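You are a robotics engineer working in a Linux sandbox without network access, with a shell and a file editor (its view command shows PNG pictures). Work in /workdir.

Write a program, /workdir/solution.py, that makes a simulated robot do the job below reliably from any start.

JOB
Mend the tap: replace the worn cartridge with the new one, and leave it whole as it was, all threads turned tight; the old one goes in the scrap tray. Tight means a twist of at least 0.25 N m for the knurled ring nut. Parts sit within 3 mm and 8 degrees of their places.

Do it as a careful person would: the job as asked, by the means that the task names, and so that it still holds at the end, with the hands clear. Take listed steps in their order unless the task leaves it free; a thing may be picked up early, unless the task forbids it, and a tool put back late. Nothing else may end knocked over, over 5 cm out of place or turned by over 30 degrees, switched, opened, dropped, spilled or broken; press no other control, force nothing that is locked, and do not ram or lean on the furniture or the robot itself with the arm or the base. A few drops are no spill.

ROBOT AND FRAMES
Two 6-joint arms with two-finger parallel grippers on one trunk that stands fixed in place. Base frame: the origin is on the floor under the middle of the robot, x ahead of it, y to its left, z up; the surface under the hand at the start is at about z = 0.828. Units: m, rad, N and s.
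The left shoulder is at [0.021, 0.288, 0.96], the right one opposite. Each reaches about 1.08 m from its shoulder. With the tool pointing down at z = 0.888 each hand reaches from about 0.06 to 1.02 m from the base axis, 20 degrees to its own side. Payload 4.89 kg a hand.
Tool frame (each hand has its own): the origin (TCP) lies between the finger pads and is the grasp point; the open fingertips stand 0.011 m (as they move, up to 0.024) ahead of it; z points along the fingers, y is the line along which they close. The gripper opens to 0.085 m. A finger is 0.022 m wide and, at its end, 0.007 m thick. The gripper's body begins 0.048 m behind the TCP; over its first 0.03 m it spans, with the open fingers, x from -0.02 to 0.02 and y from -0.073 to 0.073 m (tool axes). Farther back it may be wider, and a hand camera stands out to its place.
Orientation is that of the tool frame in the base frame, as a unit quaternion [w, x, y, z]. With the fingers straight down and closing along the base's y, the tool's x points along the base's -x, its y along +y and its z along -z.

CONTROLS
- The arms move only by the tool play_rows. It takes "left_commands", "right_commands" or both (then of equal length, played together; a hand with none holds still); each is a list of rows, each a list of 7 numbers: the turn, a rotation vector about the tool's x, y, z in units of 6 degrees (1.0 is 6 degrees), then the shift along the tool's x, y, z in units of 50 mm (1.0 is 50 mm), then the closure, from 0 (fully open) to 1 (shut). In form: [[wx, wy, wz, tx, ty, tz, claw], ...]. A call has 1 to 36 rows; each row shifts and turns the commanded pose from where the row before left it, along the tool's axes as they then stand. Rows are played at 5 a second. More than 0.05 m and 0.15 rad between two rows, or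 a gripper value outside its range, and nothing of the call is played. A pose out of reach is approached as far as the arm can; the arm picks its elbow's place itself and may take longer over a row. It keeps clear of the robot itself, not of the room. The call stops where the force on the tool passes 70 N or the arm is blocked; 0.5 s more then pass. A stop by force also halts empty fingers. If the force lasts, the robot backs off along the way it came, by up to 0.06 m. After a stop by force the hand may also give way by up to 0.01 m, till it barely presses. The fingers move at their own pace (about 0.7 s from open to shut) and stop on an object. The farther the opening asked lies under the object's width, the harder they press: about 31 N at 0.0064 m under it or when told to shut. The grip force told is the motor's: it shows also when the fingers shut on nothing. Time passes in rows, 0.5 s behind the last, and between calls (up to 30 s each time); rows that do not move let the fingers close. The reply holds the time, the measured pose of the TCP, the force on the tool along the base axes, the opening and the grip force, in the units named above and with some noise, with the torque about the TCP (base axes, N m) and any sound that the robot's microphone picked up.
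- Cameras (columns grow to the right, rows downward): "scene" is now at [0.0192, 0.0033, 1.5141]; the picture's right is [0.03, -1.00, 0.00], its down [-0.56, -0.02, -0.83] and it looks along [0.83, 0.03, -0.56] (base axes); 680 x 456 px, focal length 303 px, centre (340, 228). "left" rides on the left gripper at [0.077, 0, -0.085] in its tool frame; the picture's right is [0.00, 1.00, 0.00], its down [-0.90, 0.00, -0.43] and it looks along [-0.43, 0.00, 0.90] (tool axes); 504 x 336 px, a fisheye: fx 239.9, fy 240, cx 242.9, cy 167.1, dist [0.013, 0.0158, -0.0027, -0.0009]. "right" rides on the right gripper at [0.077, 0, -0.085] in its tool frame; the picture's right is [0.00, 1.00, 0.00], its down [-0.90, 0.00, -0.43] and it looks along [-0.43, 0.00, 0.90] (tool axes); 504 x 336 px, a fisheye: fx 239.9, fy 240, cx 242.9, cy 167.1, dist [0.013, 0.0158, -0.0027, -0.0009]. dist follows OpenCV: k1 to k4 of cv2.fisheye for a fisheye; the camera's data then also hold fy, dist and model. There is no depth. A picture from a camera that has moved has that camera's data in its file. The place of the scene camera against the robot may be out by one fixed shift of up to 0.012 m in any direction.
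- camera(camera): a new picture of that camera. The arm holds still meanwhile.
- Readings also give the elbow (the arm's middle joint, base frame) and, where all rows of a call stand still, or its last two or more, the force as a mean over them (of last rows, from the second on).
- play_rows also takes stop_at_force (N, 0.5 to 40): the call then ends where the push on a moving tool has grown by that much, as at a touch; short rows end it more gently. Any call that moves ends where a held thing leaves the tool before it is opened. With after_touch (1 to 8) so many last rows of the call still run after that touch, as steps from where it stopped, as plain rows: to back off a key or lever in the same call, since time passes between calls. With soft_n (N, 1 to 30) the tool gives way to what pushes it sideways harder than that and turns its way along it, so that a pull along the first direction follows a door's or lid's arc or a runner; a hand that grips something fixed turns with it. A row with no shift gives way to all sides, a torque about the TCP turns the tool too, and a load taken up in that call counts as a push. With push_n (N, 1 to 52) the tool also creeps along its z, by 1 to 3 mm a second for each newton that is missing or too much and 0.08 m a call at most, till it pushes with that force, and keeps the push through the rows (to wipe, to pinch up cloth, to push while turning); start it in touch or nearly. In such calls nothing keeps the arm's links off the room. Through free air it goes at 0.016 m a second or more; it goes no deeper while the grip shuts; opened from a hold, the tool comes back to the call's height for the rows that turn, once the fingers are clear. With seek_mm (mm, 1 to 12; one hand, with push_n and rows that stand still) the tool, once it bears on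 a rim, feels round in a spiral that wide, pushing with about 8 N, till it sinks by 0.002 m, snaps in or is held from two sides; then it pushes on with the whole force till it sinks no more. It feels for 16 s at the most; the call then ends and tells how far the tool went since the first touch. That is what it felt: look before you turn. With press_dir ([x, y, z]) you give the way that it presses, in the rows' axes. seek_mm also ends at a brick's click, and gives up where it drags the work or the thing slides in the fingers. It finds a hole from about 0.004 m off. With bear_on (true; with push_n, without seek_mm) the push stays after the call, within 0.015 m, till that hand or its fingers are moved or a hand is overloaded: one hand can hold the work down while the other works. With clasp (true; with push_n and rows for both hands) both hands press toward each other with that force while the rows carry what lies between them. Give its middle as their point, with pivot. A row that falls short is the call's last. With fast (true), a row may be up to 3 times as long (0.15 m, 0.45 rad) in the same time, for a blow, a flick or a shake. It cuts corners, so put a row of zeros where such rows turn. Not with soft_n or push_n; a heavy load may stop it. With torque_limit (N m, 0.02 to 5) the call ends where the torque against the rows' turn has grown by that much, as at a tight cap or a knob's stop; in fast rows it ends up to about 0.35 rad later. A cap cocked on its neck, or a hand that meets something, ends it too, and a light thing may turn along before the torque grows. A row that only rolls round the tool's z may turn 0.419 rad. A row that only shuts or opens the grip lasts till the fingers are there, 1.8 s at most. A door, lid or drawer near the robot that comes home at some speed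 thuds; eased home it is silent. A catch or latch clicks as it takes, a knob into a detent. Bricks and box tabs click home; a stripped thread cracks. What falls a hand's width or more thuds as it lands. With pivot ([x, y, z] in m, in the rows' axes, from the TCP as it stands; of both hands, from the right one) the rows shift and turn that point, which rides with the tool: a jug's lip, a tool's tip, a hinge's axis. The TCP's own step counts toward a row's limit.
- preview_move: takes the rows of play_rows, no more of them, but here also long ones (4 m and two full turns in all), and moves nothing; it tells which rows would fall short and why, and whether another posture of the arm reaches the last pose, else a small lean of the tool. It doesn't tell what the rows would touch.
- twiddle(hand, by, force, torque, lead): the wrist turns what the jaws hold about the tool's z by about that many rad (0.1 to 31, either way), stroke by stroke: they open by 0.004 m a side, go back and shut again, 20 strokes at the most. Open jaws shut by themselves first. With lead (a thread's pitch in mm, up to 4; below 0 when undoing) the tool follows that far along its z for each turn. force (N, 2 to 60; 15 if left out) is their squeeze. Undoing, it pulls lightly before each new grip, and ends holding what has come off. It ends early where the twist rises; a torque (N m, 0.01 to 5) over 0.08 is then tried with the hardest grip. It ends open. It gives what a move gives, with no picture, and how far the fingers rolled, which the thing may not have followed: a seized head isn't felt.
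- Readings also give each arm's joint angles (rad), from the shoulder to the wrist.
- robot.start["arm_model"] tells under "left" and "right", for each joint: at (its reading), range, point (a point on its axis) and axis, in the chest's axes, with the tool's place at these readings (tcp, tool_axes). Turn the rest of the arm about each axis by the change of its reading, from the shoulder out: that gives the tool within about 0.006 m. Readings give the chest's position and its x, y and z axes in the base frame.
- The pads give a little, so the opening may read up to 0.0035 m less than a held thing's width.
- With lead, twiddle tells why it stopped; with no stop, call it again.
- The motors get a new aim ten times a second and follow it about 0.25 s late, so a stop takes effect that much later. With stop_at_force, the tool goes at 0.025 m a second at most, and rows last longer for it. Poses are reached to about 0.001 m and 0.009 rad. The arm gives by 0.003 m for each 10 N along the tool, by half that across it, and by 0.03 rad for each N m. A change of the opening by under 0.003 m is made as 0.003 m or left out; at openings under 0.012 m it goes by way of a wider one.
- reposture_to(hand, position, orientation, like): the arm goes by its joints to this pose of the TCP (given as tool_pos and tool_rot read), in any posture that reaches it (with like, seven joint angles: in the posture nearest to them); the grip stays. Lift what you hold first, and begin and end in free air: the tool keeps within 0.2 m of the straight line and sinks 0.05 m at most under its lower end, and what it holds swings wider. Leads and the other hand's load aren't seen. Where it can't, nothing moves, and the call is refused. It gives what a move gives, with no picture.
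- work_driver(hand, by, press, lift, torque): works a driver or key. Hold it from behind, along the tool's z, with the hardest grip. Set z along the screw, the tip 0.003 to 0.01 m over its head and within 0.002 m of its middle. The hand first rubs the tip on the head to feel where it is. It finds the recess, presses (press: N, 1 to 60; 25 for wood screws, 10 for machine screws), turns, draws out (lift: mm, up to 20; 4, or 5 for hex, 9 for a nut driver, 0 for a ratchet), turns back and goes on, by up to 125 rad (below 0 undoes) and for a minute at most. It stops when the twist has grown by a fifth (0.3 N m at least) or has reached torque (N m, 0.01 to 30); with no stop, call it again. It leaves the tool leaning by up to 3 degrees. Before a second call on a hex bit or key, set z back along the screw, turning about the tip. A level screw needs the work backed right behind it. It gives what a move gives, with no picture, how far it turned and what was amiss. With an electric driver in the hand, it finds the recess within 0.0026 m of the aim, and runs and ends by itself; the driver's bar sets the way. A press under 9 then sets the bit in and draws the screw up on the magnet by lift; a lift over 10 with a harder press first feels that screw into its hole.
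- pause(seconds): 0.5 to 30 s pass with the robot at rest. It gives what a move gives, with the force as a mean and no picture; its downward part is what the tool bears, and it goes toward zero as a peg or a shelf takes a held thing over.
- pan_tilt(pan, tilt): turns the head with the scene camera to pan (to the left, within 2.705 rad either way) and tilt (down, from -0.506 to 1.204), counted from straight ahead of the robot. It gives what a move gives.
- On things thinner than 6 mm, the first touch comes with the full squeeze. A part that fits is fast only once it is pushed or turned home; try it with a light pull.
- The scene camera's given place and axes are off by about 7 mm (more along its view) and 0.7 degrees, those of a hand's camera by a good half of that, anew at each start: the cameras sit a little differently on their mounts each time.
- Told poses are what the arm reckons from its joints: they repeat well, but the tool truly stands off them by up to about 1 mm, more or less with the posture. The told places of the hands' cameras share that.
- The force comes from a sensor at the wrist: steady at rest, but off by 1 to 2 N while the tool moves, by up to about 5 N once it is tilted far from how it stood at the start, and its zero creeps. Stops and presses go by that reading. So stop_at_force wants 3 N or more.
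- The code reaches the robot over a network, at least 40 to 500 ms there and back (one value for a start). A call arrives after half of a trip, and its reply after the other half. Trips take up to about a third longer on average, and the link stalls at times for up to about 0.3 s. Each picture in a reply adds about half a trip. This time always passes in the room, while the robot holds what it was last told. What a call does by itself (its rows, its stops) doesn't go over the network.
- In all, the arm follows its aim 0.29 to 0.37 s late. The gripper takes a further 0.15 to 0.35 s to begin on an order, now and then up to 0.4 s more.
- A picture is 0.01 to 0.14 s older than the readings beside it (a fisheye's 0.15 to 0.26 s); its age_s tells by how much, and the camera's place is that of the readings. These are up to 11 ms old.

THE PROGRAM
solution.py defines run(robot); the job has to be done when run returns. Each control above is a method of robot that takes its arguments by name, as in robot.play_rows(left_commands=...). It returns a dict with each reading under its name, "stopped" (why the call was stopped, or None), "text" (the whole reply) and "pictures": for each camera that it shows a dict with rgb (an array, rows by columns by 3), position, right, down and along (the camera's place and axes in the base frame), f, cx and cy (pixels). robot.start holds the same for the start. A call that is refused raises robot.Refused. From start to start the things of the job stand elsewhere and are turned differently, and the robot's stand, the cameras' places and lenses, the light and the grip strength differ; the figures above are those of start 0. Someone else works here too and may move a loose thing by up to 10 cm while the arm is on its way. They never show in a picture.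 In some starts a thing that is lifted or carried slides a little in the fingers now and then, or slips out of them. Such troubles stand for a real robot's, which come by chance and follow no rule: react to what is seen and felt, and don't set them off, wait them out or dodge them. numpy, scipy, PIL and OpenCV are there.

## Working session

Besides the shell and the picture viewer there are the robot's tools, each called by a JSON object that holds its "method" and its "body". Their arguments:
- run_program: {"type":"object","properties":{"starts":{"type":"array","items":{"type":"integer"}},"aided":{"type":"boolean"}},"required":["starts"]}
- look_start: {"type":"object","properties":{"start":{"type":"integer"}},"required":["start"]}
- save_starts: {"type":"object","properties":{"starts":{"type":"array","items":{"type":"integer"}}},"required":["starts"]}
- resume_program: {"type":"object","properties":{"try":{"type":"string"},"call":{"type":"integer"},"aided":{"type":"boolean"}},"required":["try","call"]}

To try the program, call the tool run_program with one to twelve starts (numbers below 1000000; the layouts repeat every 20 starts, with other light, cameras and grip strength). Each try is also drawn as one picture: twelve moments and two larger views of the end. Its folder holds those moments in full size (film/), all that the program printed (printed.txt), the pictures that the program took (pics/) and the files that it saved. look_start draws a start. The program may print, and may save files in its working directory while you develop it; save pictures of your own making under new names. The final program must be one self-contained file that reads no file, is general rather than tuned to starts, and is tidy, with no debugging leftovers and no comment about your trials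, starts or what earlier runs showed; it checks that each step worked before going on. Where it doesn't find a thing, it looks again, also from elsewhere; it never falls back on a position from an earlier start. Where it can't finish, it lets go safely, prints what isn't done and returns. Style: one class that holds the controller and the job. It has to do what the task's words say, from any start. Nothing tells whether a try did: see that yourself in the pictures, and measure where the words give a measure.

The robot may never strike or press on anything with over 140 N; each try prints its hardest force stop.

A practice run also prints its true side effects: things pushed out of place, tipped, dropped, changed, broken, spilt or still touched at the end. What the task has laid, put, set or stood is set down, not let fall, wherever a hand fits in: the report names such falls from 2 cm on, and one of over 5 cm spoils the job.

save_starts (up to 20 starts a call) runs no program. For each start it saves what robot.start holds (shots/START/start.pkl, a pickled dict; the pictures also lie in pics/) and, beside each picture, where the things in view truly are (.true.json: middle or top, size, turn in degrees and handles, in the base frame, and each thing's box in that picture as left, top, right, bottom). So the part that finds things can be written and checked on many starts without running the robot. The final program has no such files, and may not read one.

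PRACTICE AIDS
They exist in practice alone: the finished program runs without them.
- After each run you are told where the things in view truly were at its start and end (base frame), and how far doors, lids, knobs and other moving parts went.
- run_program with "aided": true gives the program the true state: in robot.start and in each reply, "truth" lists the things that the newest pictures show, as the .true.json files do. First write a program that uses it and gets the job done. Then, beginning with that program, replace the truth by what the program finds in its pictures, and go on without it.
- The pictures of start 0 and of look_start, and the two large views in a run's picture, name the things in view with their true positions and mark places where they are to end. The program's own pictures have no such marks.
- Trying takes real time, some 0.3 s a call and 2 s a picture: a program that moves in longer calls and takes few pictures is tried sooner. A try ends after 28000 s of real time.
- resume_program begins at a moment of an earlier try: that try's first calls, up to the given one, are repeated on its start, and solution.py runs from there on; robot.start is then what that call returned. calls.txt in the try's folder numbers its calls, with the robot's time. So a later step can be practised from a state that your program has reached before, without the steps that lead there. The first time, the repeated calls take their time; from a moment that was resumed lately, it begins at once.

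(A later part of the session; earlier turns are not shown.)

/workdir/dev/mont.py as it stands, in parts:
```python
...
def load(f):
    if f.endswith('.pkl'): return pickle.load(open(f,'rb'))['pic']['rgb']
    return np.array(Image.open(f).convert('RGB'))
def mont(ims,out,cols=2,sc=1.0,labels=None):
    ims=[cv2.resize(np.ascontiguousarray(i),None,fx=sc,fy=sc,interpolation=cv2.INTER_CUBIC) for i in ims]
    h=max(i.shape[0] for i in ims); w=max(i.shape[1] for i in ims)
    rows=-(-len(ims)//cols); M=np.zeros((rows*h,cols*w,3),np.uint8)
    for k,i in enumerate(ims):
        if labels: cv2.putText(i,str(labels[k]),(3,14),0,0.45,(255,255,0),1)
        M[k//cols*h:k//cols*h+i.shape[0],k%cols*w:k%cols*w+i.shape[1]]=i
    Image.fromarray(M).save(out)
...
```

```bash
cd /workdir; cat > dev/cal.py <<'EOF'
import sys,pickle,glob,time,numpy as np,cv2
from scipy.spatial.transform import Rotation as Rot
from scipy.optimize import least_squares
np.set_printoptions(precision=2,suppress=True,linewidth=200)
def q2R(q): return Rot.from_quat([q[1],q[2],q[3],q[0]]).as_matrix()
def rays(p,uv,k=(0,0,0)):
    x=(uv[:,0]-p['cx']-k[1])/(p['f']+k[0]); y=(uv[:,1]-p['cy']-k[2])/(p['fy']+k[0]); r=np.hypot(x,y)+1e-12; t=r.copy(); d=p['dist']
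    for _ in range(6): t=r/(1+d[0]*t**2+d[1]*t**4+d[2]*t**6+d[3]*t**8)
    return np.c_[x/r*np.sin(t),y/r*np.sin(t),np.cos(t)]
def frame(p):
    R=np.c_[p['right'],p['down'],p['along']]; u,_,v=np.linalg.svd(R); return u@v
def feats(p):
    g=cv2.cvtColor(p['rgb'],cv2.COLOR_RGB2GRAY)
    dark=(cv2.GaussianBlur(g,(0,0),2)<25).astype(np.uint8); 
    m=np.full(g.shape,255,np.uint8); m[195:,:]=np.where(cv2.dilate(dark,np.ones((15,15),np.uint8))[195:]>0,0,255)
    k,d=cv2.SIFT_create(contrastThreshold=0.02,enable_precise_upscale=True).detectAndCompute(g,m)
    return np.array([a.pt for a in k]),d
def gap(c1,d1,c2,d2):
    b=c2-c1; dd=(d1*d2).sum(1); b1=(b*d1).sum(1); b2=(b*d2).sum(1); den=1-dd**2+1e-9
    s=(b1-dd*b2)/den; t=(dd*b1-b2)/den; n=np.cross(d1,d2); n/=np.linalg.norm(n,axis=1)[:,None]+1e-12
    return (b*n).sum(1)/np.hypot(s,t)*240, (c1+s[:,None]*d1+c2+t[:,None]*d2)/2, s,t,np.sqrt(den)
def calib(P,free=6,verbose=True):
    F=[feats(p) for p in P]; Rs=np.array([frame(p) for p in P]); Cs=np.array([p['position'] for p in P])
    I=[];J=[];A=[];B=[]
    for i in range(len(P)):
        for j in range(i):
            m=[a for a,b in cv2.BFMatcher().knnMatch(F[i][1],F[j][1],k=2) if a.distance<0.8*b.distance]
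            I+=[i]*len(m);J+=[j]*len(m);A+=[F[i][0][a.queryIdx] for a in m];B+=[F[j][0][a.trainIdx] for a in m]
    I,J,A,B=map(np.array,(I,J,A,B))
    def ev(x,sel):
        x=np.r_[x,np.zeros(9-len(x))]
        R=Rs@Rot.from_rotvec(x[3:6]*0.001).as_matrix(); C=Cs+Rs@x[:3]*0.001
        i,j=I[sel],J[sel]
        return gap(C[i],np.einsum('nab,nb->na',R[i],rays(P[0],A[sel],x[6:])),C[j],np.einsum('nab,nb->na',R[j],rays(P[0],B[sel],x[6:])))
    x=np.zeros(free); allv=np.ones(len(I),bool)
    for th,sc in [(12,3),(4,1),(1.5,0.4)]:
        e,X,s,t,sn=ev(x,allv); sel=(abs(e)<th)&(s>0.08)&(t>0.08)&(s<0.6)&(t<0.6)&(X[:,2]>0.80)&(X[:,2]<1.03)&(sn>0.1)
        r=least_squares(lambda x:np.r_[ev(x,sel)[0],x[:3]/4*0.3,x[3:6]/7*0.3],x,loss='cauchy',f_scale=sc); x=r.x
    e,X=ev(x,sel)[:2]; sd=np.sqrt(np.diag(np.linalg.inv(r.jac.T@r.jac)))*0.4
    if verbose: print(len(P),'n',sel.sum(),'med %.2f'%np.median(abs(e)),x,'sd',sd)
    return x
if __name__=='__main__':
  for run in sorted(glob.glob('runs/013_*'))[:4]+['runs/009_start0']:
    P=[pickle.load(open(f'{run}/cal{i}.pkl','rb'))['pic'] for i in range(8)]
    print(run); t=time.time(); calib(P); calib(P,9); calib([P[i] for i in (0,1,3,5)]); calib([P[i] for i in (2,4,6,7)])
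EOF
python3 dev/cal.py; python3 -c "import cv2,scipy;print(cv2.__version__,scipy.__version__)"
```

```text
runs/013_start1
8 n 390 med 0.30 [ 2.34 -2.77  3.58 -9.23 -4.4   1.98] sd [0.29 0.56 0.87 0.77 0.77 1.28]
8 n 387 med 0.29 [ 2.7  -4.35  4.72 -3.56 -0.08  2.33 -0.5   1.22 -1.96] sd [0.4  1.33 2.44 4.66 4.2  1.24 1.21 1.12 1.59]
4 n 46 med 0.44 [ 1.91 -1.13  0.4   0.17 -7.66  2.1 ] sd [0.85 2.83 3.17 5.39 3.17 4.18]
4 n 93 med 0.28 [  3.19  -4.95   5.34 -10.79  -5.36   1.33] sd [0.72 3.34 3.22 1.52 1.98 3.06]
runs/013_start17
8 n 387 med 0.29 [ 0.41 -1.43  1.07 -2.93  1.35  5.29] sd [0.3  0.52 0.78 0.79 0.9  1.3 ]
8 n 375 med 0.29 [ 0.51 -1.85 -6.95 -2.48  3.97  3.99  3.89  0.59 -0.4 ] sd [0.37 1.44 2.57 4.71 3.21 1.51 1.29 0.84 1.63]
4 n 75 med 0.40 [-0.97 -1.46 -0.25 -2.88  6.46 -2.5 ] sd [0.68 1.61 2.93 2.   2.36 3.73]
4 n 65 med 0.20 [ 1.   -1.02 -1.24 -3.69 -1.12 10.82] sd [0.78 3.01 2.93 1.64 2.3  3.84]
runs/013_start4
8 n 367 med 0.33 [ 1.51 -0.02  4.87 -6.83 -3.2   4.44] sd [0.33 0.62 1.1  0.89 0.95 1.46]
8 n 362 med 0.33 [  0.94   0.16   0.99 -12.01  -9.21   4.06   4.08  -1.74   1.84] sd [0.41 1.68 2.1  6.61 4.23 1.55 1.56 1.13 2.38]
4 n 53 med 0.32 [ 0.17  0.77  2.52 -7.63  0.39  1.34] sd [0.73 2.15 2.64 3.22 2.26 3.8 ]
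4 n 82 med 0.31 [ 1.53  0.16  5.6  -6.64 -1.52 -0.98] sd [0.82 3.09 3.4  1.49 2.57 4.51]
runs/013_start5
8 n 400 med 0.35 [ 3.98 -0.68 -3.45  0.8  -0.63 -1.08] sd [0.34 0.63 1.   1.   0.98 1.51]
8 n 401 med 0.34 [ 4.04 -0.3  -8.58 -0.55 -2.08 -0.51  2.64 -0.27  0.33] sd [0.45 1.55 2.13 5.29 4.18 1.33 1.24 1.13 1.88]
4 n 92 med 0.38 [ 5.4  -0.56 -1.7   1.9  -5.    5.2 ] sd [0.78 1.68 3.21 2.24 2.49 3.75]
4 n 78 med 0.33 [ 3.36 -1.64 -5.7   1.06  0.87 -3.46] sd [0.73 3.16 2.92 2.52 2.01 2.75]
runs/009_start0
8 n 367 med 0.31 [ 4.54  2.6  -4.23 -1.53  2.69 -2.34] sd [0.25 0.55 0.84 0.92 0.7  1.05]
8 n 356 med 0.32 [ 4.61  2.77 -4.56 -3.09  5.7  -2.43  0.27  0.76  0.51] sd [0.3  1.6  2.61 5.98 4.52 1.14 1.47 1.16 2.07]
4 n 76 med 0.34 [ 4.92  4.39 -0.97  3.21  1.56 -2.17] sd [0.9  2.01 2.44 3.69 2.51 3.48]
4 n 53 med 0.31 [-0.13 -4.43 -0.    0.64 12.29  2.6 ] sd [0.42 3.29 3.07 2.49 1.34 2.1 ]
4.12.0 1.16.1
```

```bash
cd /workdir && ls && ls dev runs view && cat dev/base.py && cat dev/a1.py
```

```text
dev
pics
runs
shots
solution.py
start0
view
dev:
a1.py
base.py
cal.py
e1.py
e2.py
e3.py
e4.py
e5.py
e6.py
e7.py
e8.py
e9.py
events.py
mont.py

runs:
002_start0
003_start0
004_start0
005_start0
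006_start0
007_start0
008_start0
009_start0
010_start0
011_start0
012_start0
013_start1
013_start17
013_start4
013_start5
013_start6
013_start8

view:
a.png
b.png
scenes0.png
scenes12.png
scenes16.png
scenes4.png
scenes8.png
import numpy as np, cv2, pickle
from scipy.spatial.transform import Rotation as Rot
np.set_printoptions(precision=4, suppress=True, linewidth=200)
def q2R(q): return Rot.from_quat([q[1],q[2],q[3],q[0]]).as_matrix()
DOWN=np.diag([-1.,1.,-1.])
def Rz(a): return Rot.from_rotvec([0,0,a]).as_matrix()
def Ry(a): return Rot.from_rotvec([0,a,0]).as_matrix()
def down(yaw,pitch=0): return Rz(yaw)@Ry(-pitch)@DOWN
def yaw_of(R): return np.arctan2(-R[0,1],R[1,1])
import json
_f=open('log.txt','w'); _g=open('truth.jsonl','w')
def LOG(*a): print(*a,file=_f,flush=True)
class Dev:
    def __init__(s,robot,h='left'):
        s.r=robot; s.last=robot.start; s.h=h
        s.claw=1. if s.last[h+'_grip_force']>3 else float(np.clip(1-s.last[h+'_gripper_width']/0.085,0,1))
        s.sync(); s.yaw=yaw_of(s.R); s.note(robot.start)
    known={}
    def note(s,o):
        print(json.dumps(dict(t=o.get('time_s'),L=o.get('left_tool_pos'),Lq=o.get('left_tool_rot'),Lw=o.get('left_gripper_width'),R=o.get('right_tool_pos'),Rq=o.get('right_tool_rot'),Rw=o.get('right_gripper_width'),heard=o.get('heard'),stopped=o.get('stopped'),things={t['name']:t['centre']+[t['yaw'],t['tilt']] for t in o.get('truth',[]) if 'tilt' in t})),file=_g,flush=True)
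        for t in o.get('truth',[]):
            if 'centre' in t: Dev.known[t['name']]=t
    def sync(s): s.p,s.R=s.pose()
    def call(s,name,**kw):
        o=getattr(s.r,name)(**kw)
        if 'left_tool_pos' in o: s.last=o
        s.note(o)
        return o
    def pose(s): return np.array(s.last[s.h+'_tool_pos']),q2R(s.last[s.h+'_tool_rot'])
    def go(s,p=None,yaw=None,pitch=0,step=0.045,astep=0.14,claw=None,tag='',still=0,show=(),**kw):
        h=s.h
        p=s.p.copy() if p is None else np.array(p,float)
        if yaw is None: yaw=s.yaw
        if claw is not None: s.claw=claw
        dy=yaw-s.yaw; R1=down(yaw,pitch)
        rv=Rot.from_matrix((Rz(dy)@s.R).T@R1).as_rotvec()
        n=max(1,int(np.ceil(max(np.linalg.norm(p-s.p)/step,(abs(dy)+np.linalg.norm(rv))/astep))))
        rows=[];Rc=s.R;pc=s.p.copy()
        for i in range(1,n+1):
            Rn=Rz(dy*i/n)@s.R@Rot.from_rotvec(rv*i/n).as_matrix()
            dp=s.p+(p-s.p)*i/n-pc
            if np.linalg.norm(dp)<0.00012: dp=dp*0
            rows.append([*map(float,Rot.from_matrix(Rc.T@Rn).as_rotvec()/np.radians(6)),*map(float,Rc.T@dp/0.05),s.claw]); Rc=Rn; pc=pc+dp
        rows+=[[0,0,0,0,0,0,s.claw]]*still
        y0=s.yaw; j0=s.last[h+'_joint angles'][6]
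        for i in range(0,len(rows),36):
            o=s.call('play_rows',**{h+'_commands':rows[i:i+36]},**kw)
            if o['stopped']: break
        if o['stopped'] or 'push_n' in kw or 'soft_n' in kw:
            s.sync(); g=y0+o[h+'_joint angles'][6]-j0; s.yaw=g+(yaw_of(s.R)-g+np.pi)%(2*np.pi)-np.pi
        else: s.p,s.R,s.yaw=pc,R1,yaw
        p1,Rm=s.pose()
        extra={k:v for k,v in o.items() if not k.startswith(('left_','right_','text','truth','chest','head','pictures','stopped','time_s','left joints','right joints'))}
        LOG(tag,'t%.0f'%o['time_s'],'at',p1,'yaw %.2f'%s.yaw,'e',*np.round((p1-p)*1000,1),'F',o.get(h+'_mean force',o[h+'_contact_force']),'T',o[h+'_ft_torque'],'w',o[h+'_gripper_width'],o[h+'_grip_force'],(o['stopped'] or '').replace('stopped in ','')[:70],extra or '',*[s.st(n,o) for n in show])
        return o
    def st(s,n,o):
        for t in o.get('truth',[]):
            if n in t['name'] and 'centre' in t: return f"|{n} {t['centre']} {t['yaw']} t{t['tilt']}"
    def grip(s,claw,**kw): return s.go(claw=claw,tag='grip',**kw)
    def pic(s,name,cam=None):
        cam=cam or s.h
        o=s.r.camera(camera=cam); p=o['pictures'][cam]; s.note(o)
        pickle.dump(dict(pic=p,truth=o.get('truth'),read={k:v for k,v in s.last.items() if k not in('pictures',)}),open(name+'.pkl','wb'))
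        return o
def wrap(a): return (a+np.pi)%(2*np.pi)-np.pi
def V(xy,z): return np.array([xy[0],xy[1],z])
def run(robot):
    L=Dev(robot,'left'); R=Dev(robot,'right'); K=Dev.known
    SH={'left':np.array([0.06,0.42]),'right':np.array([0.06,-0.42])}
    def near(xy,z,h='left'):
        rmax=np.hypot(np.sqrt(0.81**2-(z-0.718)**2)+0.1,0.127); v=np.array(xy[:2])-SH[h]; n=np.linalg.norm(v)
        return V(SH[h]+v*min(1,rmax/n),z)
    def tap():
        t=K['spare mixer tap']; y=np.radians(t['yaw']+90)
        return np.array(t['centre'][:2])+0.031*np.array([np.cos(y),np.sin(y)]),y
    def lim(d,xy):
        v=np.array(xy[:2])-SH[d.h]; r=np.linalg.norm(v)
        if d.h=='left': j1=-(np.arctan2(v[1],v[0])+np.arcsin(0.127/r))
        else: j1=np.arctan2(v[1],v[0])-np.arcsin(0.127/r)
        if d.h=='left': return -2.98-j1,2.98-j1
        return -2.98-j1,2.98-j1
    R.go([0.42,-0.50,1.15],0)
    A,ty=tap(); A=(A+np.array(K['cover dome']['centre'][:2]))/2
    lo,hi=lim(L,A); print('tap',A,ty,lo,hi)
    for i,(dy,z,pt,off) in enumerate([(0,1.16,0,0),(hi-0.3,1.08,0,0),(1.1,1.08,0,0),(lo+0.4,1.08,0,0),(-1.4,1.08,0,0),(0,1.06,0.45,-0.05),(0,1.08,-0.35,-0.02),(ty,1.06,0,0)]):
        L.go(near(A+[off,0],z-pt*0.0) if pt>=0 else near(A+[off-0.06,0],z),dy,pitch=pt,still=2,tag='view'); L.pic('cal%d'%i)
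    C=np.array(K['new cartridge']['centre'][:2])
    L.go(V(C+[-0.02,0.07],1.10),0,still=2); L.pic('tray0')
    t=K.get('tap parts tray',{'centre':[C[0],C[1]+0.09],'yaw':-90}); Pc=np.array(t['centre'][:2]); Rt=Rz(np.radians(t['yaw']+90))[:2,:2]
    C=np.array(K['new cartridge']['centre'][:2]); cl=Rt.T@(C-Pc); print('cart in tray',cl)
    py=np.radians(t['yaw']+90)
    spots={'lever':Pc+Rt@[0.045,0.085],'dome':Pc+Rt@[-0.05,0.015],'nut':Pc+Rt@[0.05,0.005]}
    pyaw={'lever':py,'dome':py-np.pi/2,'nut':py-np.pi/2}
    names={'lever':'tap lever','dome':'cover dome','nut':'knurled ring nut'}
    def park(n,zt):
        S=(names[n],)
        L.go(V(spots[n],1.05),pyaw[n],show=S); L.go(V(spots[n],zt+0.012),show=S,still=2); L.pic(n+'_over')
        L.go(V(spots[n],zt-0.01),step=0.005,stop_at_force=3,show=S)
        L.grip(1-(L.last['left_gripper_width']+0.014)/0.085,show=S); L.sync()
        L.go(V(spots[n],0.93),pyaw[n],still=2,show=S); L.pic(n+'_parked'); L.go(V(spots[n],1.05))
    def fetch(n,zt,w):
        S=(names[n],)
        L.go(V(spots[n],1.05),pyaw[n],claw=1-(w+0.016)/0.085); L.go(V(spots[n],0.93),still=2); L.pic(n+'_fetch')
        t=K[names[n]]; xy=np.array(t['centre'][:2]); y=pyaw[n]
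        if n=='lever': y=np.radians(t['yaw']+90); xy=xy+0.0325*np.array([np.cos(y),np.sin(y)])
        if np.linalg.norm(xy-spots[n])<0.0012: xy=spots[n]
        L.go(V(xy,zt),y,step=0.02); L.grip(1,show=S); L.pic(n+'_held0'); L.go(V(xy,zt+0.02),step=0.01,show=S); L.go(V(xy,1.05),show=S)
    # lever
    A2,ty=tap()
    if np.linalg.norm(A2-A)>0.002: print('TAP MOVED',A2-A); A=A2
    L.go(near(A,1.06),ty,claw=0.25); L.go(V(A,1.04)); L.go(V(A,1.006),step=0.02); L.grip(1,show=('lever',)); L.pic('lever_grip')
    L.go(V(A,1.04),step=0.01,show=('lever',),still=2); L.pic('lever_up'); park('lever',0.857)
    L.go(near(A,1.05),ty,claw=0.1); L.go(V(A,1.025),still=2); L.pic('s_dome')
    L.go(V(A,0.972),step=0.02); L.grip(1,show=('dome',)); L.pic('dome_grip'); L.go(V(A,1.035),step=0.01,show=('dome',),still=2); L.pic('dome_up'); park('dome',0.856)
    L.go(near(A,1.05),ty,claw=0.22); L.go(V(A,1.025),still=2); L.pic('s_nut')
    L.go(V(A,1.025),lo,astep=0.4,still=2); L.pic('s_nut2')
    z=0.9735; tot=0
    while tot<3.3*6.283:
        L.go(V(A,z),lo,step=0.02,astep=0.4,claw=0.22); L.grip(1)
        a=min(hi-lo,3.3*6.283-tot+0.001); z+=a/6.283*0.0015; tot+=a
        o=L.go(V(A,z),lo+a,astep=0.2,show=('nut','mixer tap')); L.grip(0.22)
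    L.go(V(A,0.980),ty,astep=0.4); L.grip(1,show=('nut',)); L.pic('nut_grip'); L.go(V(A,0.99),step=0.005,stop_at_force=6,show=('nut',)); L.go(V(A,1.035),step=0.01,show=('nut',),still=2); L.pic('nut_up'); park('nut',0.8545)
    L.go(near(A,1.05),ty,claw=0.4); L.go(V(A,1.025),still=2); L.pic('s_old')
    L.go(V(C+[-0.05,0.1],1.10),0)
    # old cartridge
    Sx=np.array(K.get('scrap tray',{'centre':[A[0],A[1]-0.23]})['centre'][:2])
    R.go(V(Sx-[0.05,0],1.10),0,still=2); R.pic('r_scrap0')
    for i,(dy,pt) in enumerate([(-1.2,0),(2.4,0),(0.6,0.4)]):
        R.go(near(A,1.05,'right'),dy,pitch=pt,still=2); R.pic('rcal%d'%i)
    ry=0.7; rp=0.25
    R.go(V(A,1.03),ry,pitch=rp,claw=0.45,still=2); R.pic('r_old')
    G=V(A,0.974)-down(ry,rp)[:,2]*0.0195
    R.go(G,pitch=rp,step=0.02); R.grip(1,pitch=rp,show=('worn',)); R.pic('old_grip')
    R.go(G+[0,0,0.05],pitch=rp,step=0.01,show=('worn',),still=2); R.pic('old_up')
    Sx=np.array(K['scrap tray']['centre'][:2]); o=G[:2]-A
    R.go(V(Sx+o,G[2]+0.05),pitch=rp,show=('worn','scrap'),still=2); R.pic('old_over')
    Sx=np.array(K['scrap tray']['centre'][:2])
    R.go(V(Sx+o,G[2]-0.08),pitch=rp); R.go(V(Sx+o,G[2]-0.11),pitch=rp,step=0.005,stop_at_force=3,show=('worn',)); R.grip(0.45,pitch=rp,show=('worn',))
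    R.go(V(Sx+o,0.98),pitch=rp,still=2); R.pic('old_done'); R.go([0.42,-0.50,1.15],0)
    L.go(near(A,1.05),ty,claw=0.5); L.go(V(A,1.0),still=2); L.pic('s_empty'); L.go(V(A,1.0),ty-2,still=2); L.pic('s_empty2'); L.go(V(A,1.04),ty)
    # new cartridge
    C=np.array(K['new cartridge']['centre'][:2])
    L.go(V(C,1.04),0); L.go(V(C,0.96),still=2); L.pic('new0')
    for k in range(3):
        t=K['new cartridge']; cy=np.radians(t['yaw']+90); C=np.array(t['centre'][:2])+0.0015*np.array([np.cos(cy),np.sin(cy)])
        l2,h2=lim(L,C); g=wrap(cy-(l2+h2)/2)+(l2+h2)/2; rel=0
        if g>h2: rel=-np.pi/2
        if g<l2: rel=np.pi/2
        L.go(V(C,0.95),g+rel,astep=0.3 if k else 0.14,still=2,claw=0.65); L.pic('new1_%d'%k)
        if np.linalg.norm(np.array(K['new cartridge']['centre'][:2])-t['centre'][:2])<0.001: break
        print('CART MOVED')
    L.go(V(C,0.9095),step=0.02); L.grip(1,show=('new',)); L.pic('new_held0'); L.go(V(C,0.93),step=0.01,show=('new',)); L.go(V(C,1.052),show=('new',))
    L.go(V(A,1.052),ty+rel,show=('new',),still=2); L.pic('new_held1')
    L.go(V(A,1.0055-0.004),step=0.003,stop_at_force=6,show=('new',)); L.pic('new_in')
    if L.pose()[0][2]>1.0075:
        L.go(still=8,push_n=8,seek_mm=3,show=('new',)); L.go(V(L.p,1.0055-0.004),step=0.003,stop_at_force=6,show=('new',))
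    L.grip(0.65,show=('new',)); L.sync(); L.go(V(A,1.03),ty,step=0.02,still=2,show=('new',)); L.pic('s_new'); L.go(near(A,1.05))
    # nut
    fetch('nut',0.8555,0.049)
    L.go(V(A,1.035),ty,show=('nut',),still=2); L.pic('nut_held1'); L.go(V(A,1.035),hi,astep=0.3)
    L.go(V(A,1.01),step=0.01,stop_at_force=5); L.go(V(A,0.975),step=0.003,stop_at_force=4,show=('nut',))
    done=False
    for st in range(6):
        o=L.go(yaw=lo,astep=0.16,push_n=3,torque_limit=0.15,show=('nut','mixer tap'),tag='screw')
        if o['stopped']: done=True; break
        L.grip(0.22); L.sync(); L.go(V(A,0.9745),hi,astep=0.4); L.grip(1)
    L.grip(0.22); L.sync(); L.go(V(A,0.9735),ty+0.8,astep=0.4); L.grip(1)
    for k in range(8):
        o=L.go(yaw=L.yaw-0.03,still=2,show=('nut','mixer tap'),tag='tight')
        if o['left_ft_torque'][2]>0.36: break
    L.grip(0.22,show=('nut',)); L.sync(); L.go(V(A,1.025),ty,step=0.02,still=2); L.pic('s_nutnew'); L.go(near(A,1.05))
    fetch('dome',0.856,0.056)
    L.go(V(A,1.035),ty,show=('dome',),still=2); L.pic('dome_held1'); L.go(V(A,0.968),step=0.003,stop_at_force=6,show=('dome',))
    L.go(V(A,0.957),step=0.003,show=('dome',),still=2,tag='push'); L.go(V(A,0.971),step=0.005)
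    L.grip(0.1); L.sync(); L.go(V(A,1.025),ty,step=0.02,still=2,show=('dome',)); L.pic('s_domenew'); L.go(near(A,1.05))
    fetch('lever',0.857,0.042)
    L.go(V(A,1.04),ty,show=('lever',),still=2); L.pic('lever_held1'); L.go(V(A,1.002),step=0.003,stop_at_force=15,show=('lever',)); L.go(V(A,0.99),step=0.003,show=('lever',),still=2,tag='push'); L.go(V(A,1.004),step=0.005)
    L.grip(0.2); L.sync(); L.go(near(A,1.06),ty,step=0.02,still=2,show=('lever',)); L.pic('s_end'); L.go([0.45,0.3,1.2],0)
```

```bash
cd /workdir && cat dev/cal.py && cat dev/mont.py && cat dev/events.py && ls runs/013_start1 && cat shots/0/pics/*scene*.true.json | head -80
```

```text
import sys,pickle,glob,time,numpy as np,cv2
from scipy.spatial.transform import Rotation as Rot
from scipy.optimize import least_squares
np.set_printoptions(precision=2,suppress=True,linewidth=200)
def q2R(q): return Rot.from_quat([q[1],q[2],q[3],q[0]]).as_matrix()
def rays(p,uv,k=(0,0,0)):
    x=(uv[:,0]-p['cx']-k[1])/(p['f']+k[0]); y=(uv[:,1]-p['cy']-k[2])/(p['fy']+k[0]); r=np.hypot(x,y)+1e-12; t=r.copy(); d=p['dist']
    for _ in range(6): t=r/(1+d[0]*t**2+d[1]*t**4+d[2]*t**6+d[3]*t**8)
    return np.c_[x/r*np.sin(t),y/r*np.sin(t),np.cos(t)]
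def frame(p):
    R=np.c_[p['right'],p['down'],p['along']]; u,_,v=np.linalg.svd(R); return u@v
def feats(p):
    g=cv2.cvtColor(p['rgb'],cv2.COLOR_RGB2GRAY)
    dark=(cv2.GaussianBlur(g,(0,0),2)<25).astype(np.uint8); 
    m=np.full(g.shape,255,np.uint8); m[195:,:]=np.where(cv2.dilate(dark,np.ones((15,15),np.uint8))[195:]>0,0,255)
    k,d=cv2.SIFT_create(contrastThreshold=0.02,enable_precise_upscale=True).detectAndCompute(g,m)
    return np.array([a.pt for a in k]),d
def gap(c1,d1,c2,d2):
    b=c2-c1; dd=(d1*d2).sum(1); b1=(b*d1).sum(1); b2=(b*d2).sum(1); den=1-dd**2+1e-9
    s=(b1-dd*b2)/den; t=(dd*b1-b2)/den; n=np.cross(d1,d2); n/=np.linalg.norm(n,axis=1)[:,None]+1e-12
    return (b*n).sum(1)/np.hypot(s,t)*240, (c1+s[:,None]*d1+c2+t[:,None]*d2)/2, s,t,np.sqrt(den)
def calib(P,free=6,verbose=True):
    F=[feats(p) for p in P]; Rs=np.array([frame(p) for p in P]); Cs=np.array([p['position'] for p in P])
    I=[];J=[];A=[];B=[]
    for i in range(len(P)):
        for j in range(i):
            m=[a for a,b in cv2.BFMatcher().knnMatch(F[i][1],F[j][1],k=2) if a.distance<0.8*b.distance]
            I+=[i]*len(m);J+=[j]*len(m);A+=[F[i][0][a.queryIdx] for a in m];B+=[F[j][0][a.trainIdx] for a in m]
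    I,J,A,B=map(np.array,(I,J,A,B))
    def ev(x,sel):
        x=np.r_[x,np.zeros(9-len(x))]
        R=Rs@Rot.from_rotvec(x[3:6]*0.001).as_matrix(); C=Cs+Rs@x[:3]*0.001
        i,j=I[sel],J[sel]
        return gap(C[i],np.einsum('nab,nb->na',R[i],rays(P[0],A[sel],x[6:])),C[j],np.einsum('nab,nb->na',R[j],rays(P[0],B[sel],x[6:])))
    x=np.zeros(free); allv=np.ones(len(I),bool)
    for th,sc in [(12,3),(4,1),(1.5,0.4)]:
        e,X,s,t,sn=ev(x,allv); sel=(abs(e)<th)&(s>0.08)&(t>0.08)&(s<0.6)&(t<0.6)&(X[:,2]>0.80)&(X[:,2]<1.03)&(sn>0.1)
        r=least_squares(lambda x:np.r_[ev(x,sel)[0],x[:3]/4*0.3,x[3:6]/7*0.3],x,loss='cauchy',f_scale=sc); x=r.x
    e,X=ev(x,sel)[:2]; sd=np.sqrt(np.diag(np.linalg.inv(r.jac.T@r.jac)))*0.4
    if verbose: print(len(P),'n',sel.sum(),'med %.2f'%np.median(abs(e)),x,'sd',sd)
    return x
if __name__=='__main__':
  for run in sorted(glob.glob('runs/013_*'))[:4]+['runs/009_start0']:
    P=[pickle.load(open(f'{run}/cal{i}.pkl','rb'))['pic'] for i in range(8)]
    print(run); t=time.time(); calib(P); calib(P,9); calib([P[i] for i in (0,1,3,5)]); calib([P[i] for i in (2,4,6,7)])
import sys,pickle,numpy as np,cv2
from PIL import Image
def load(f):
    if f.endswith('.pkl'): return pickle.load(open(f,'rb'))['pic']['rgb']
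    return np.array(Image.open(f).convert('RGB'))
def mont(ims,out,cols=2,sc=1.0,labels=None):
    ims=[cv2.resize(np.ascontiguousarray(i),None,fx=sc,fy=sc,interpolation=cv2.INTER_CUBIC) for i in ims]
    h=max(i.shape[0] for i in ims); w=max(i.shape[1] for i in ims)
    rows=-(-len(ims)//cols); M=np.zeros((rows*h,cols*w,3),np.uint8)
    for k,i in enumerate(ims):
        if labels: cv2.putText(i,str(labels[k]),(3,14),0,0.45,(255,255,0),1)
        M[k//cols*h:k//cols*h+i.shape[0],k%cols*w:k%cols*w+i.shape[1]]=i
    Image.fromarray(M).save(out)
if __name__=='__main__':
    out,cols,sc=sys.argv[1],int(sys.argv[2]),float(sys.argv[3])
    mont([load(f) for f in sys.argv[4:]],out,cols,sc,[f.split('/')[-1] for f in sys.argv[4:]])
import sys,json,numpy as np
from scipy.spatial.transform import Rotation as Rot
np.set_printoptions(precision=1,suppress=True)
def q2R(q): return Rot.from_quat([q[1],q[2],q[3],q[0]]).as_matrix()
N=['spare mixer tap','new cartridge','worn cartridge','cover dome','tap lever','knurled ring nut','scrap tray','tap parts tray']
for run in sys.argv[1:]:
    print('==',run); prev={}; cur=None; snd=[]
    for k,l in enumerate(open(run+'/truth.jsonl')):
        r=json.loads(l)
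        if r['L']: cur=r
        if r.get('heard'): snd.append('%.0f:%s'%(cur['t'],r['heard']))
        for n in N:
            if n not in r['things']: continue
            v=r['things'][n]; p=np.array(v[:3]); rel={}
            for h in 'LR':
                R=q2R(cur[h+'q']); hy=np.degrees(np.arctan2(-R[0,1],R[1,1]))
                rel[h]=(R.T@(p-cur[h])*1000,(v[3]-hy+180)%360-180)
            if n in prev:
                p0,v0,rel0,t0=prev[n]
                still=np.linalg.norm(p-p0)<0.0025 and abs((v[3]-v0[3]+180)%360-180)<3 and abs(v[4]-v0[4])<2
                held=any(np.linalg.norm(rel[h][0]-rel0[h][0])<1.9 and abs((rel[h][1]-rel0[h][1]+180)%360-180)<2.5 for h in 'LR') and abs(v[4]-v0[4])<2
                if not still and not held:
                    h=min('LR',key=lambda h:np.linalg.norm(rel0[h][0]))
                    print('  t %.0f-%.0f'%(t0,cur['t']),n,v0,'->',v,'| in',h,rel0[h][0],round(rel0[h][1]),'->',rel[h][0],round(rel[h][1]),'w',cur[h+'w'])
            prev[n]=(p,v,rel,cur['t'])
    print('  ',' '.join(snd))
cal0.pkl
cal1.pkl
cal2.pkl
cal3.pkl
cal4.pkl
cal5.pkl
cal6.pkl
cal7.pkl
calls.txt
dome_fetch.pkl
dome_grip.pkl
dome_held0.pkl
dome_held1.pkl
dome_over.pkl
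dome_parked.pkl
dome_up.pkl
film
film.png
lever_fetch.pkl
lever_grip.pkl
lever_held0.pkl
lever_held1.pkl
lever_over.pkl
lever_parked.pkl
lever_up.pkl
log.txt
new0.pkl
new1_0.pkl
new_held0.pkl
new_held1.pkl
new_in.pkl
nut_fetch.pkl
nut_grip.pkl
nut_held0.pkl
nut_held1.pkl
nut_over.pkl
nut_parked.pkl
nut_up.pkl
old_done.pkl
old_grip.pkl
old_over.pkl
old_up.pkl
pics
printed.txt
r_old.pkl
r_scrap0.pkl
rcal0.pkl
rcal1.pkl
rcal2.pkl
s_dome.pkl
s_domenew.pkl
s_empty.pkl
s_empty2.pkl
s_end.pkl
s_new.pkl
s_nut.pkl
s_nut2.pkl
s_nutnew.pkl
s_old.pkl
solution.py
tray0.pkl
truth.jsonl
{"time_s": 0.0, "things": [{"name": "spare mixer tap", "centre": [0.641, -0.061, 0.895], "size": [0.16, 0.155, 0.135], "yaw": -92.0, "tilt": 0, "foot_top_z": [0.828, 0.963], "box": [341, 268, 398, 322]}, {"name": "new cartridge", "centre": [0.626, 0.15, 0.868], "size": [0.035, 0.038, 0.072], "yaw": 168.0, "tilt": 0, "foot_top_z": [0.832, 0.904], "box": [291, 286, 305, 309]}, {"name": "cover dome", "centre": [0.672, -0.062, 0.964], "size": [0.056, 0.056, 0.031], "yaw": -92.0, "tilt": 0, "foot_top_z": [0.948, 0.979], "box": [362, 255, 382, 273]}, {"name": "tap lever", "centre": [0.639, -0.061, 0.999], "size": [0.042, 0.107, 0.035], "yaw": -92.0, "tilt": 0, "foot_top_z": [0.981, 1.016], "box": [365, 245, 380, 270]}, {"name": "scrap tray", "top": [0.573, -0.257, 0.832], "size": [0.124, 0.104], "yaw": -104.0}, {"name": "scrap tray", "centre": [0.573, -0.257, 0.843], "size": [0.14, 0.12, 0.03], "yaw": -104.0, "tilt": 0, "foot_top_z": [0.828, 0.858], "box": [414, 297, 471, 346]}, {"name": "rechargeable battery", "centre": [0.78, -0.25, 0.853], "size": [0.013, 0.014, 0.05], "yaw": -80.0, "tilt": 0, "foot_top_z": [0.828, 0.878], "box": [422, 261, 429, 275]}]}
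```

```bash
cd /workdir && R=runs/013_start1; python dev/mont.py view/a.png 3 1.0 $R/cal{0,1,2,3,4,5,6,7}.pkl $R/tray0.pkl && python dev/mont.py view/b.png 3 1.0 $R/{lever_grip,lever_up,lever_over,lever_parked,s_dome,dome_up,s_nut,nut_up,s_old}.pkl
```

```text
(no output)
```

View /workdir/view/a.png

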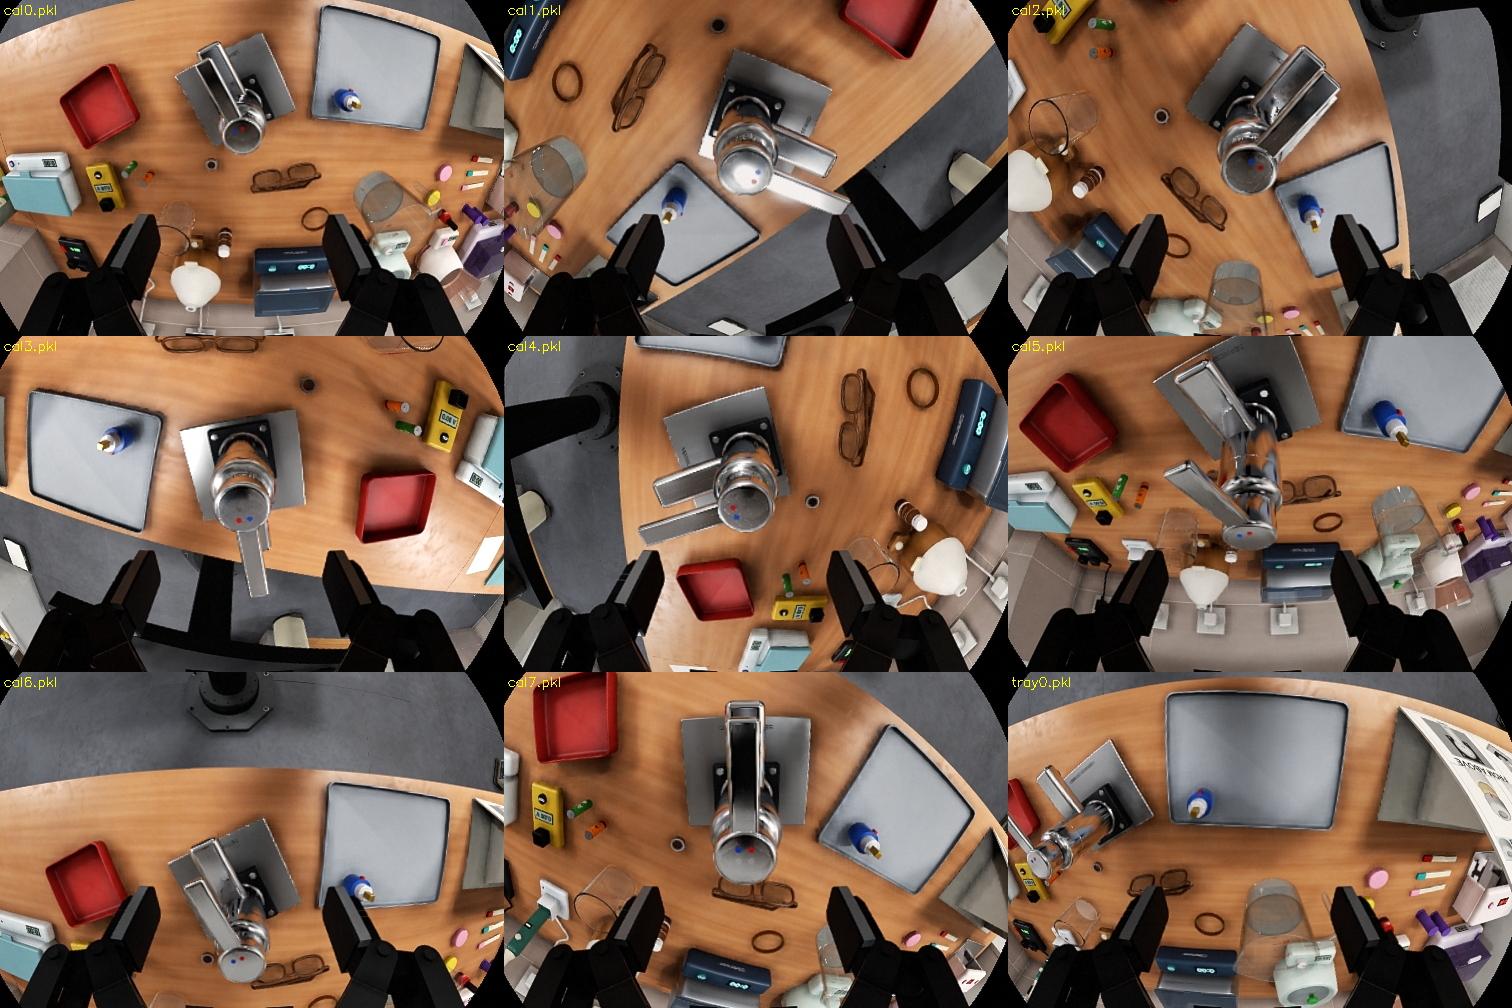

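View /workdir/view/b.png

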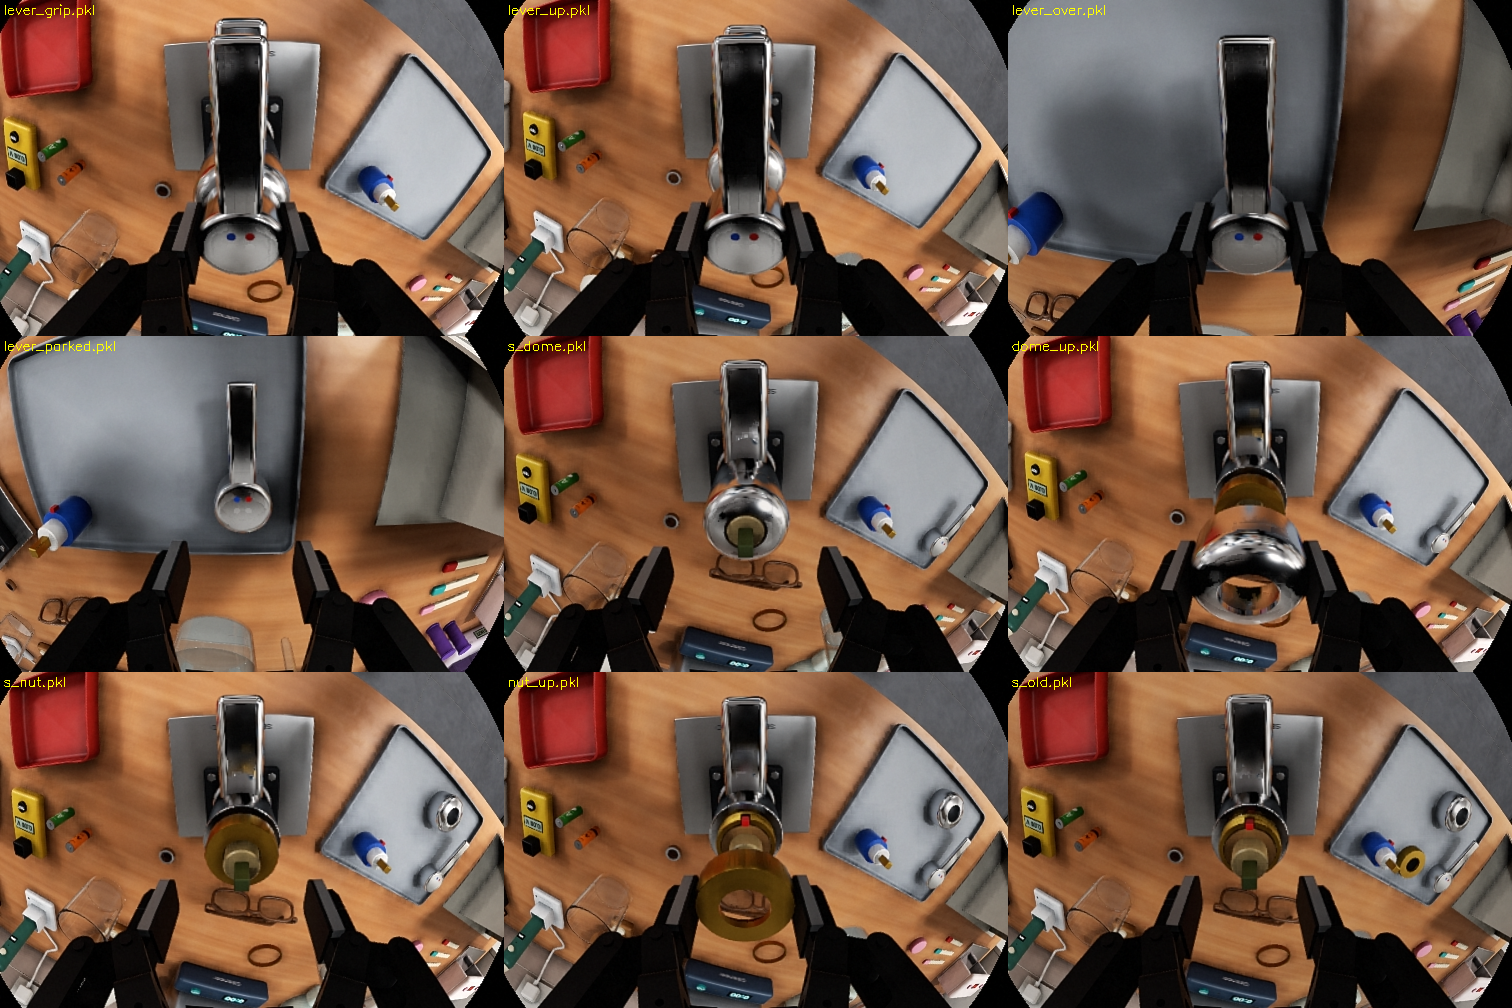

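```bash
cd /workdir && cat > dev/crop.py <<'E'
import sys; sys.path.insert(0,'dev')
from mont import *
# usage: out cols scale w h  file:cx:cy ...
out,cols,sc,w,h=sys.argv[1],int(sys.argv[2]),float(sys.argv[3]),int(sys.argv[4]),int(sys.argv[5])
ims=[];lab=[]
for a in sys.argv[6:]:
    f,cx,cy=a.split(':'); im=load(f); x0=int(np.clip(int(cx)-w//2,0,im.shape[1]-w)); y0=int(np.clip(int(cy)-h//2,0,im.shape[0]-h))
    ims.append(im[y0:y0+h,x0:x0+w]); lab.append(f.split('/')[-1]+' %d,%d'%(x0,y0))
mont(ims,out,cols,sc,lab)
E
R=runs/013_start1; python dev/crop.py view/a.png 3 2.5 200 200 $R/cal1.pkl:260:130 $R/cal3.pkl:243:160 $R/cal4.pkl:220:130 $R/cal5.pkl:240:115 $R/tray0.pkl:80:130 $R/cal2.pkl:250:110
```

```text
(no output)
```

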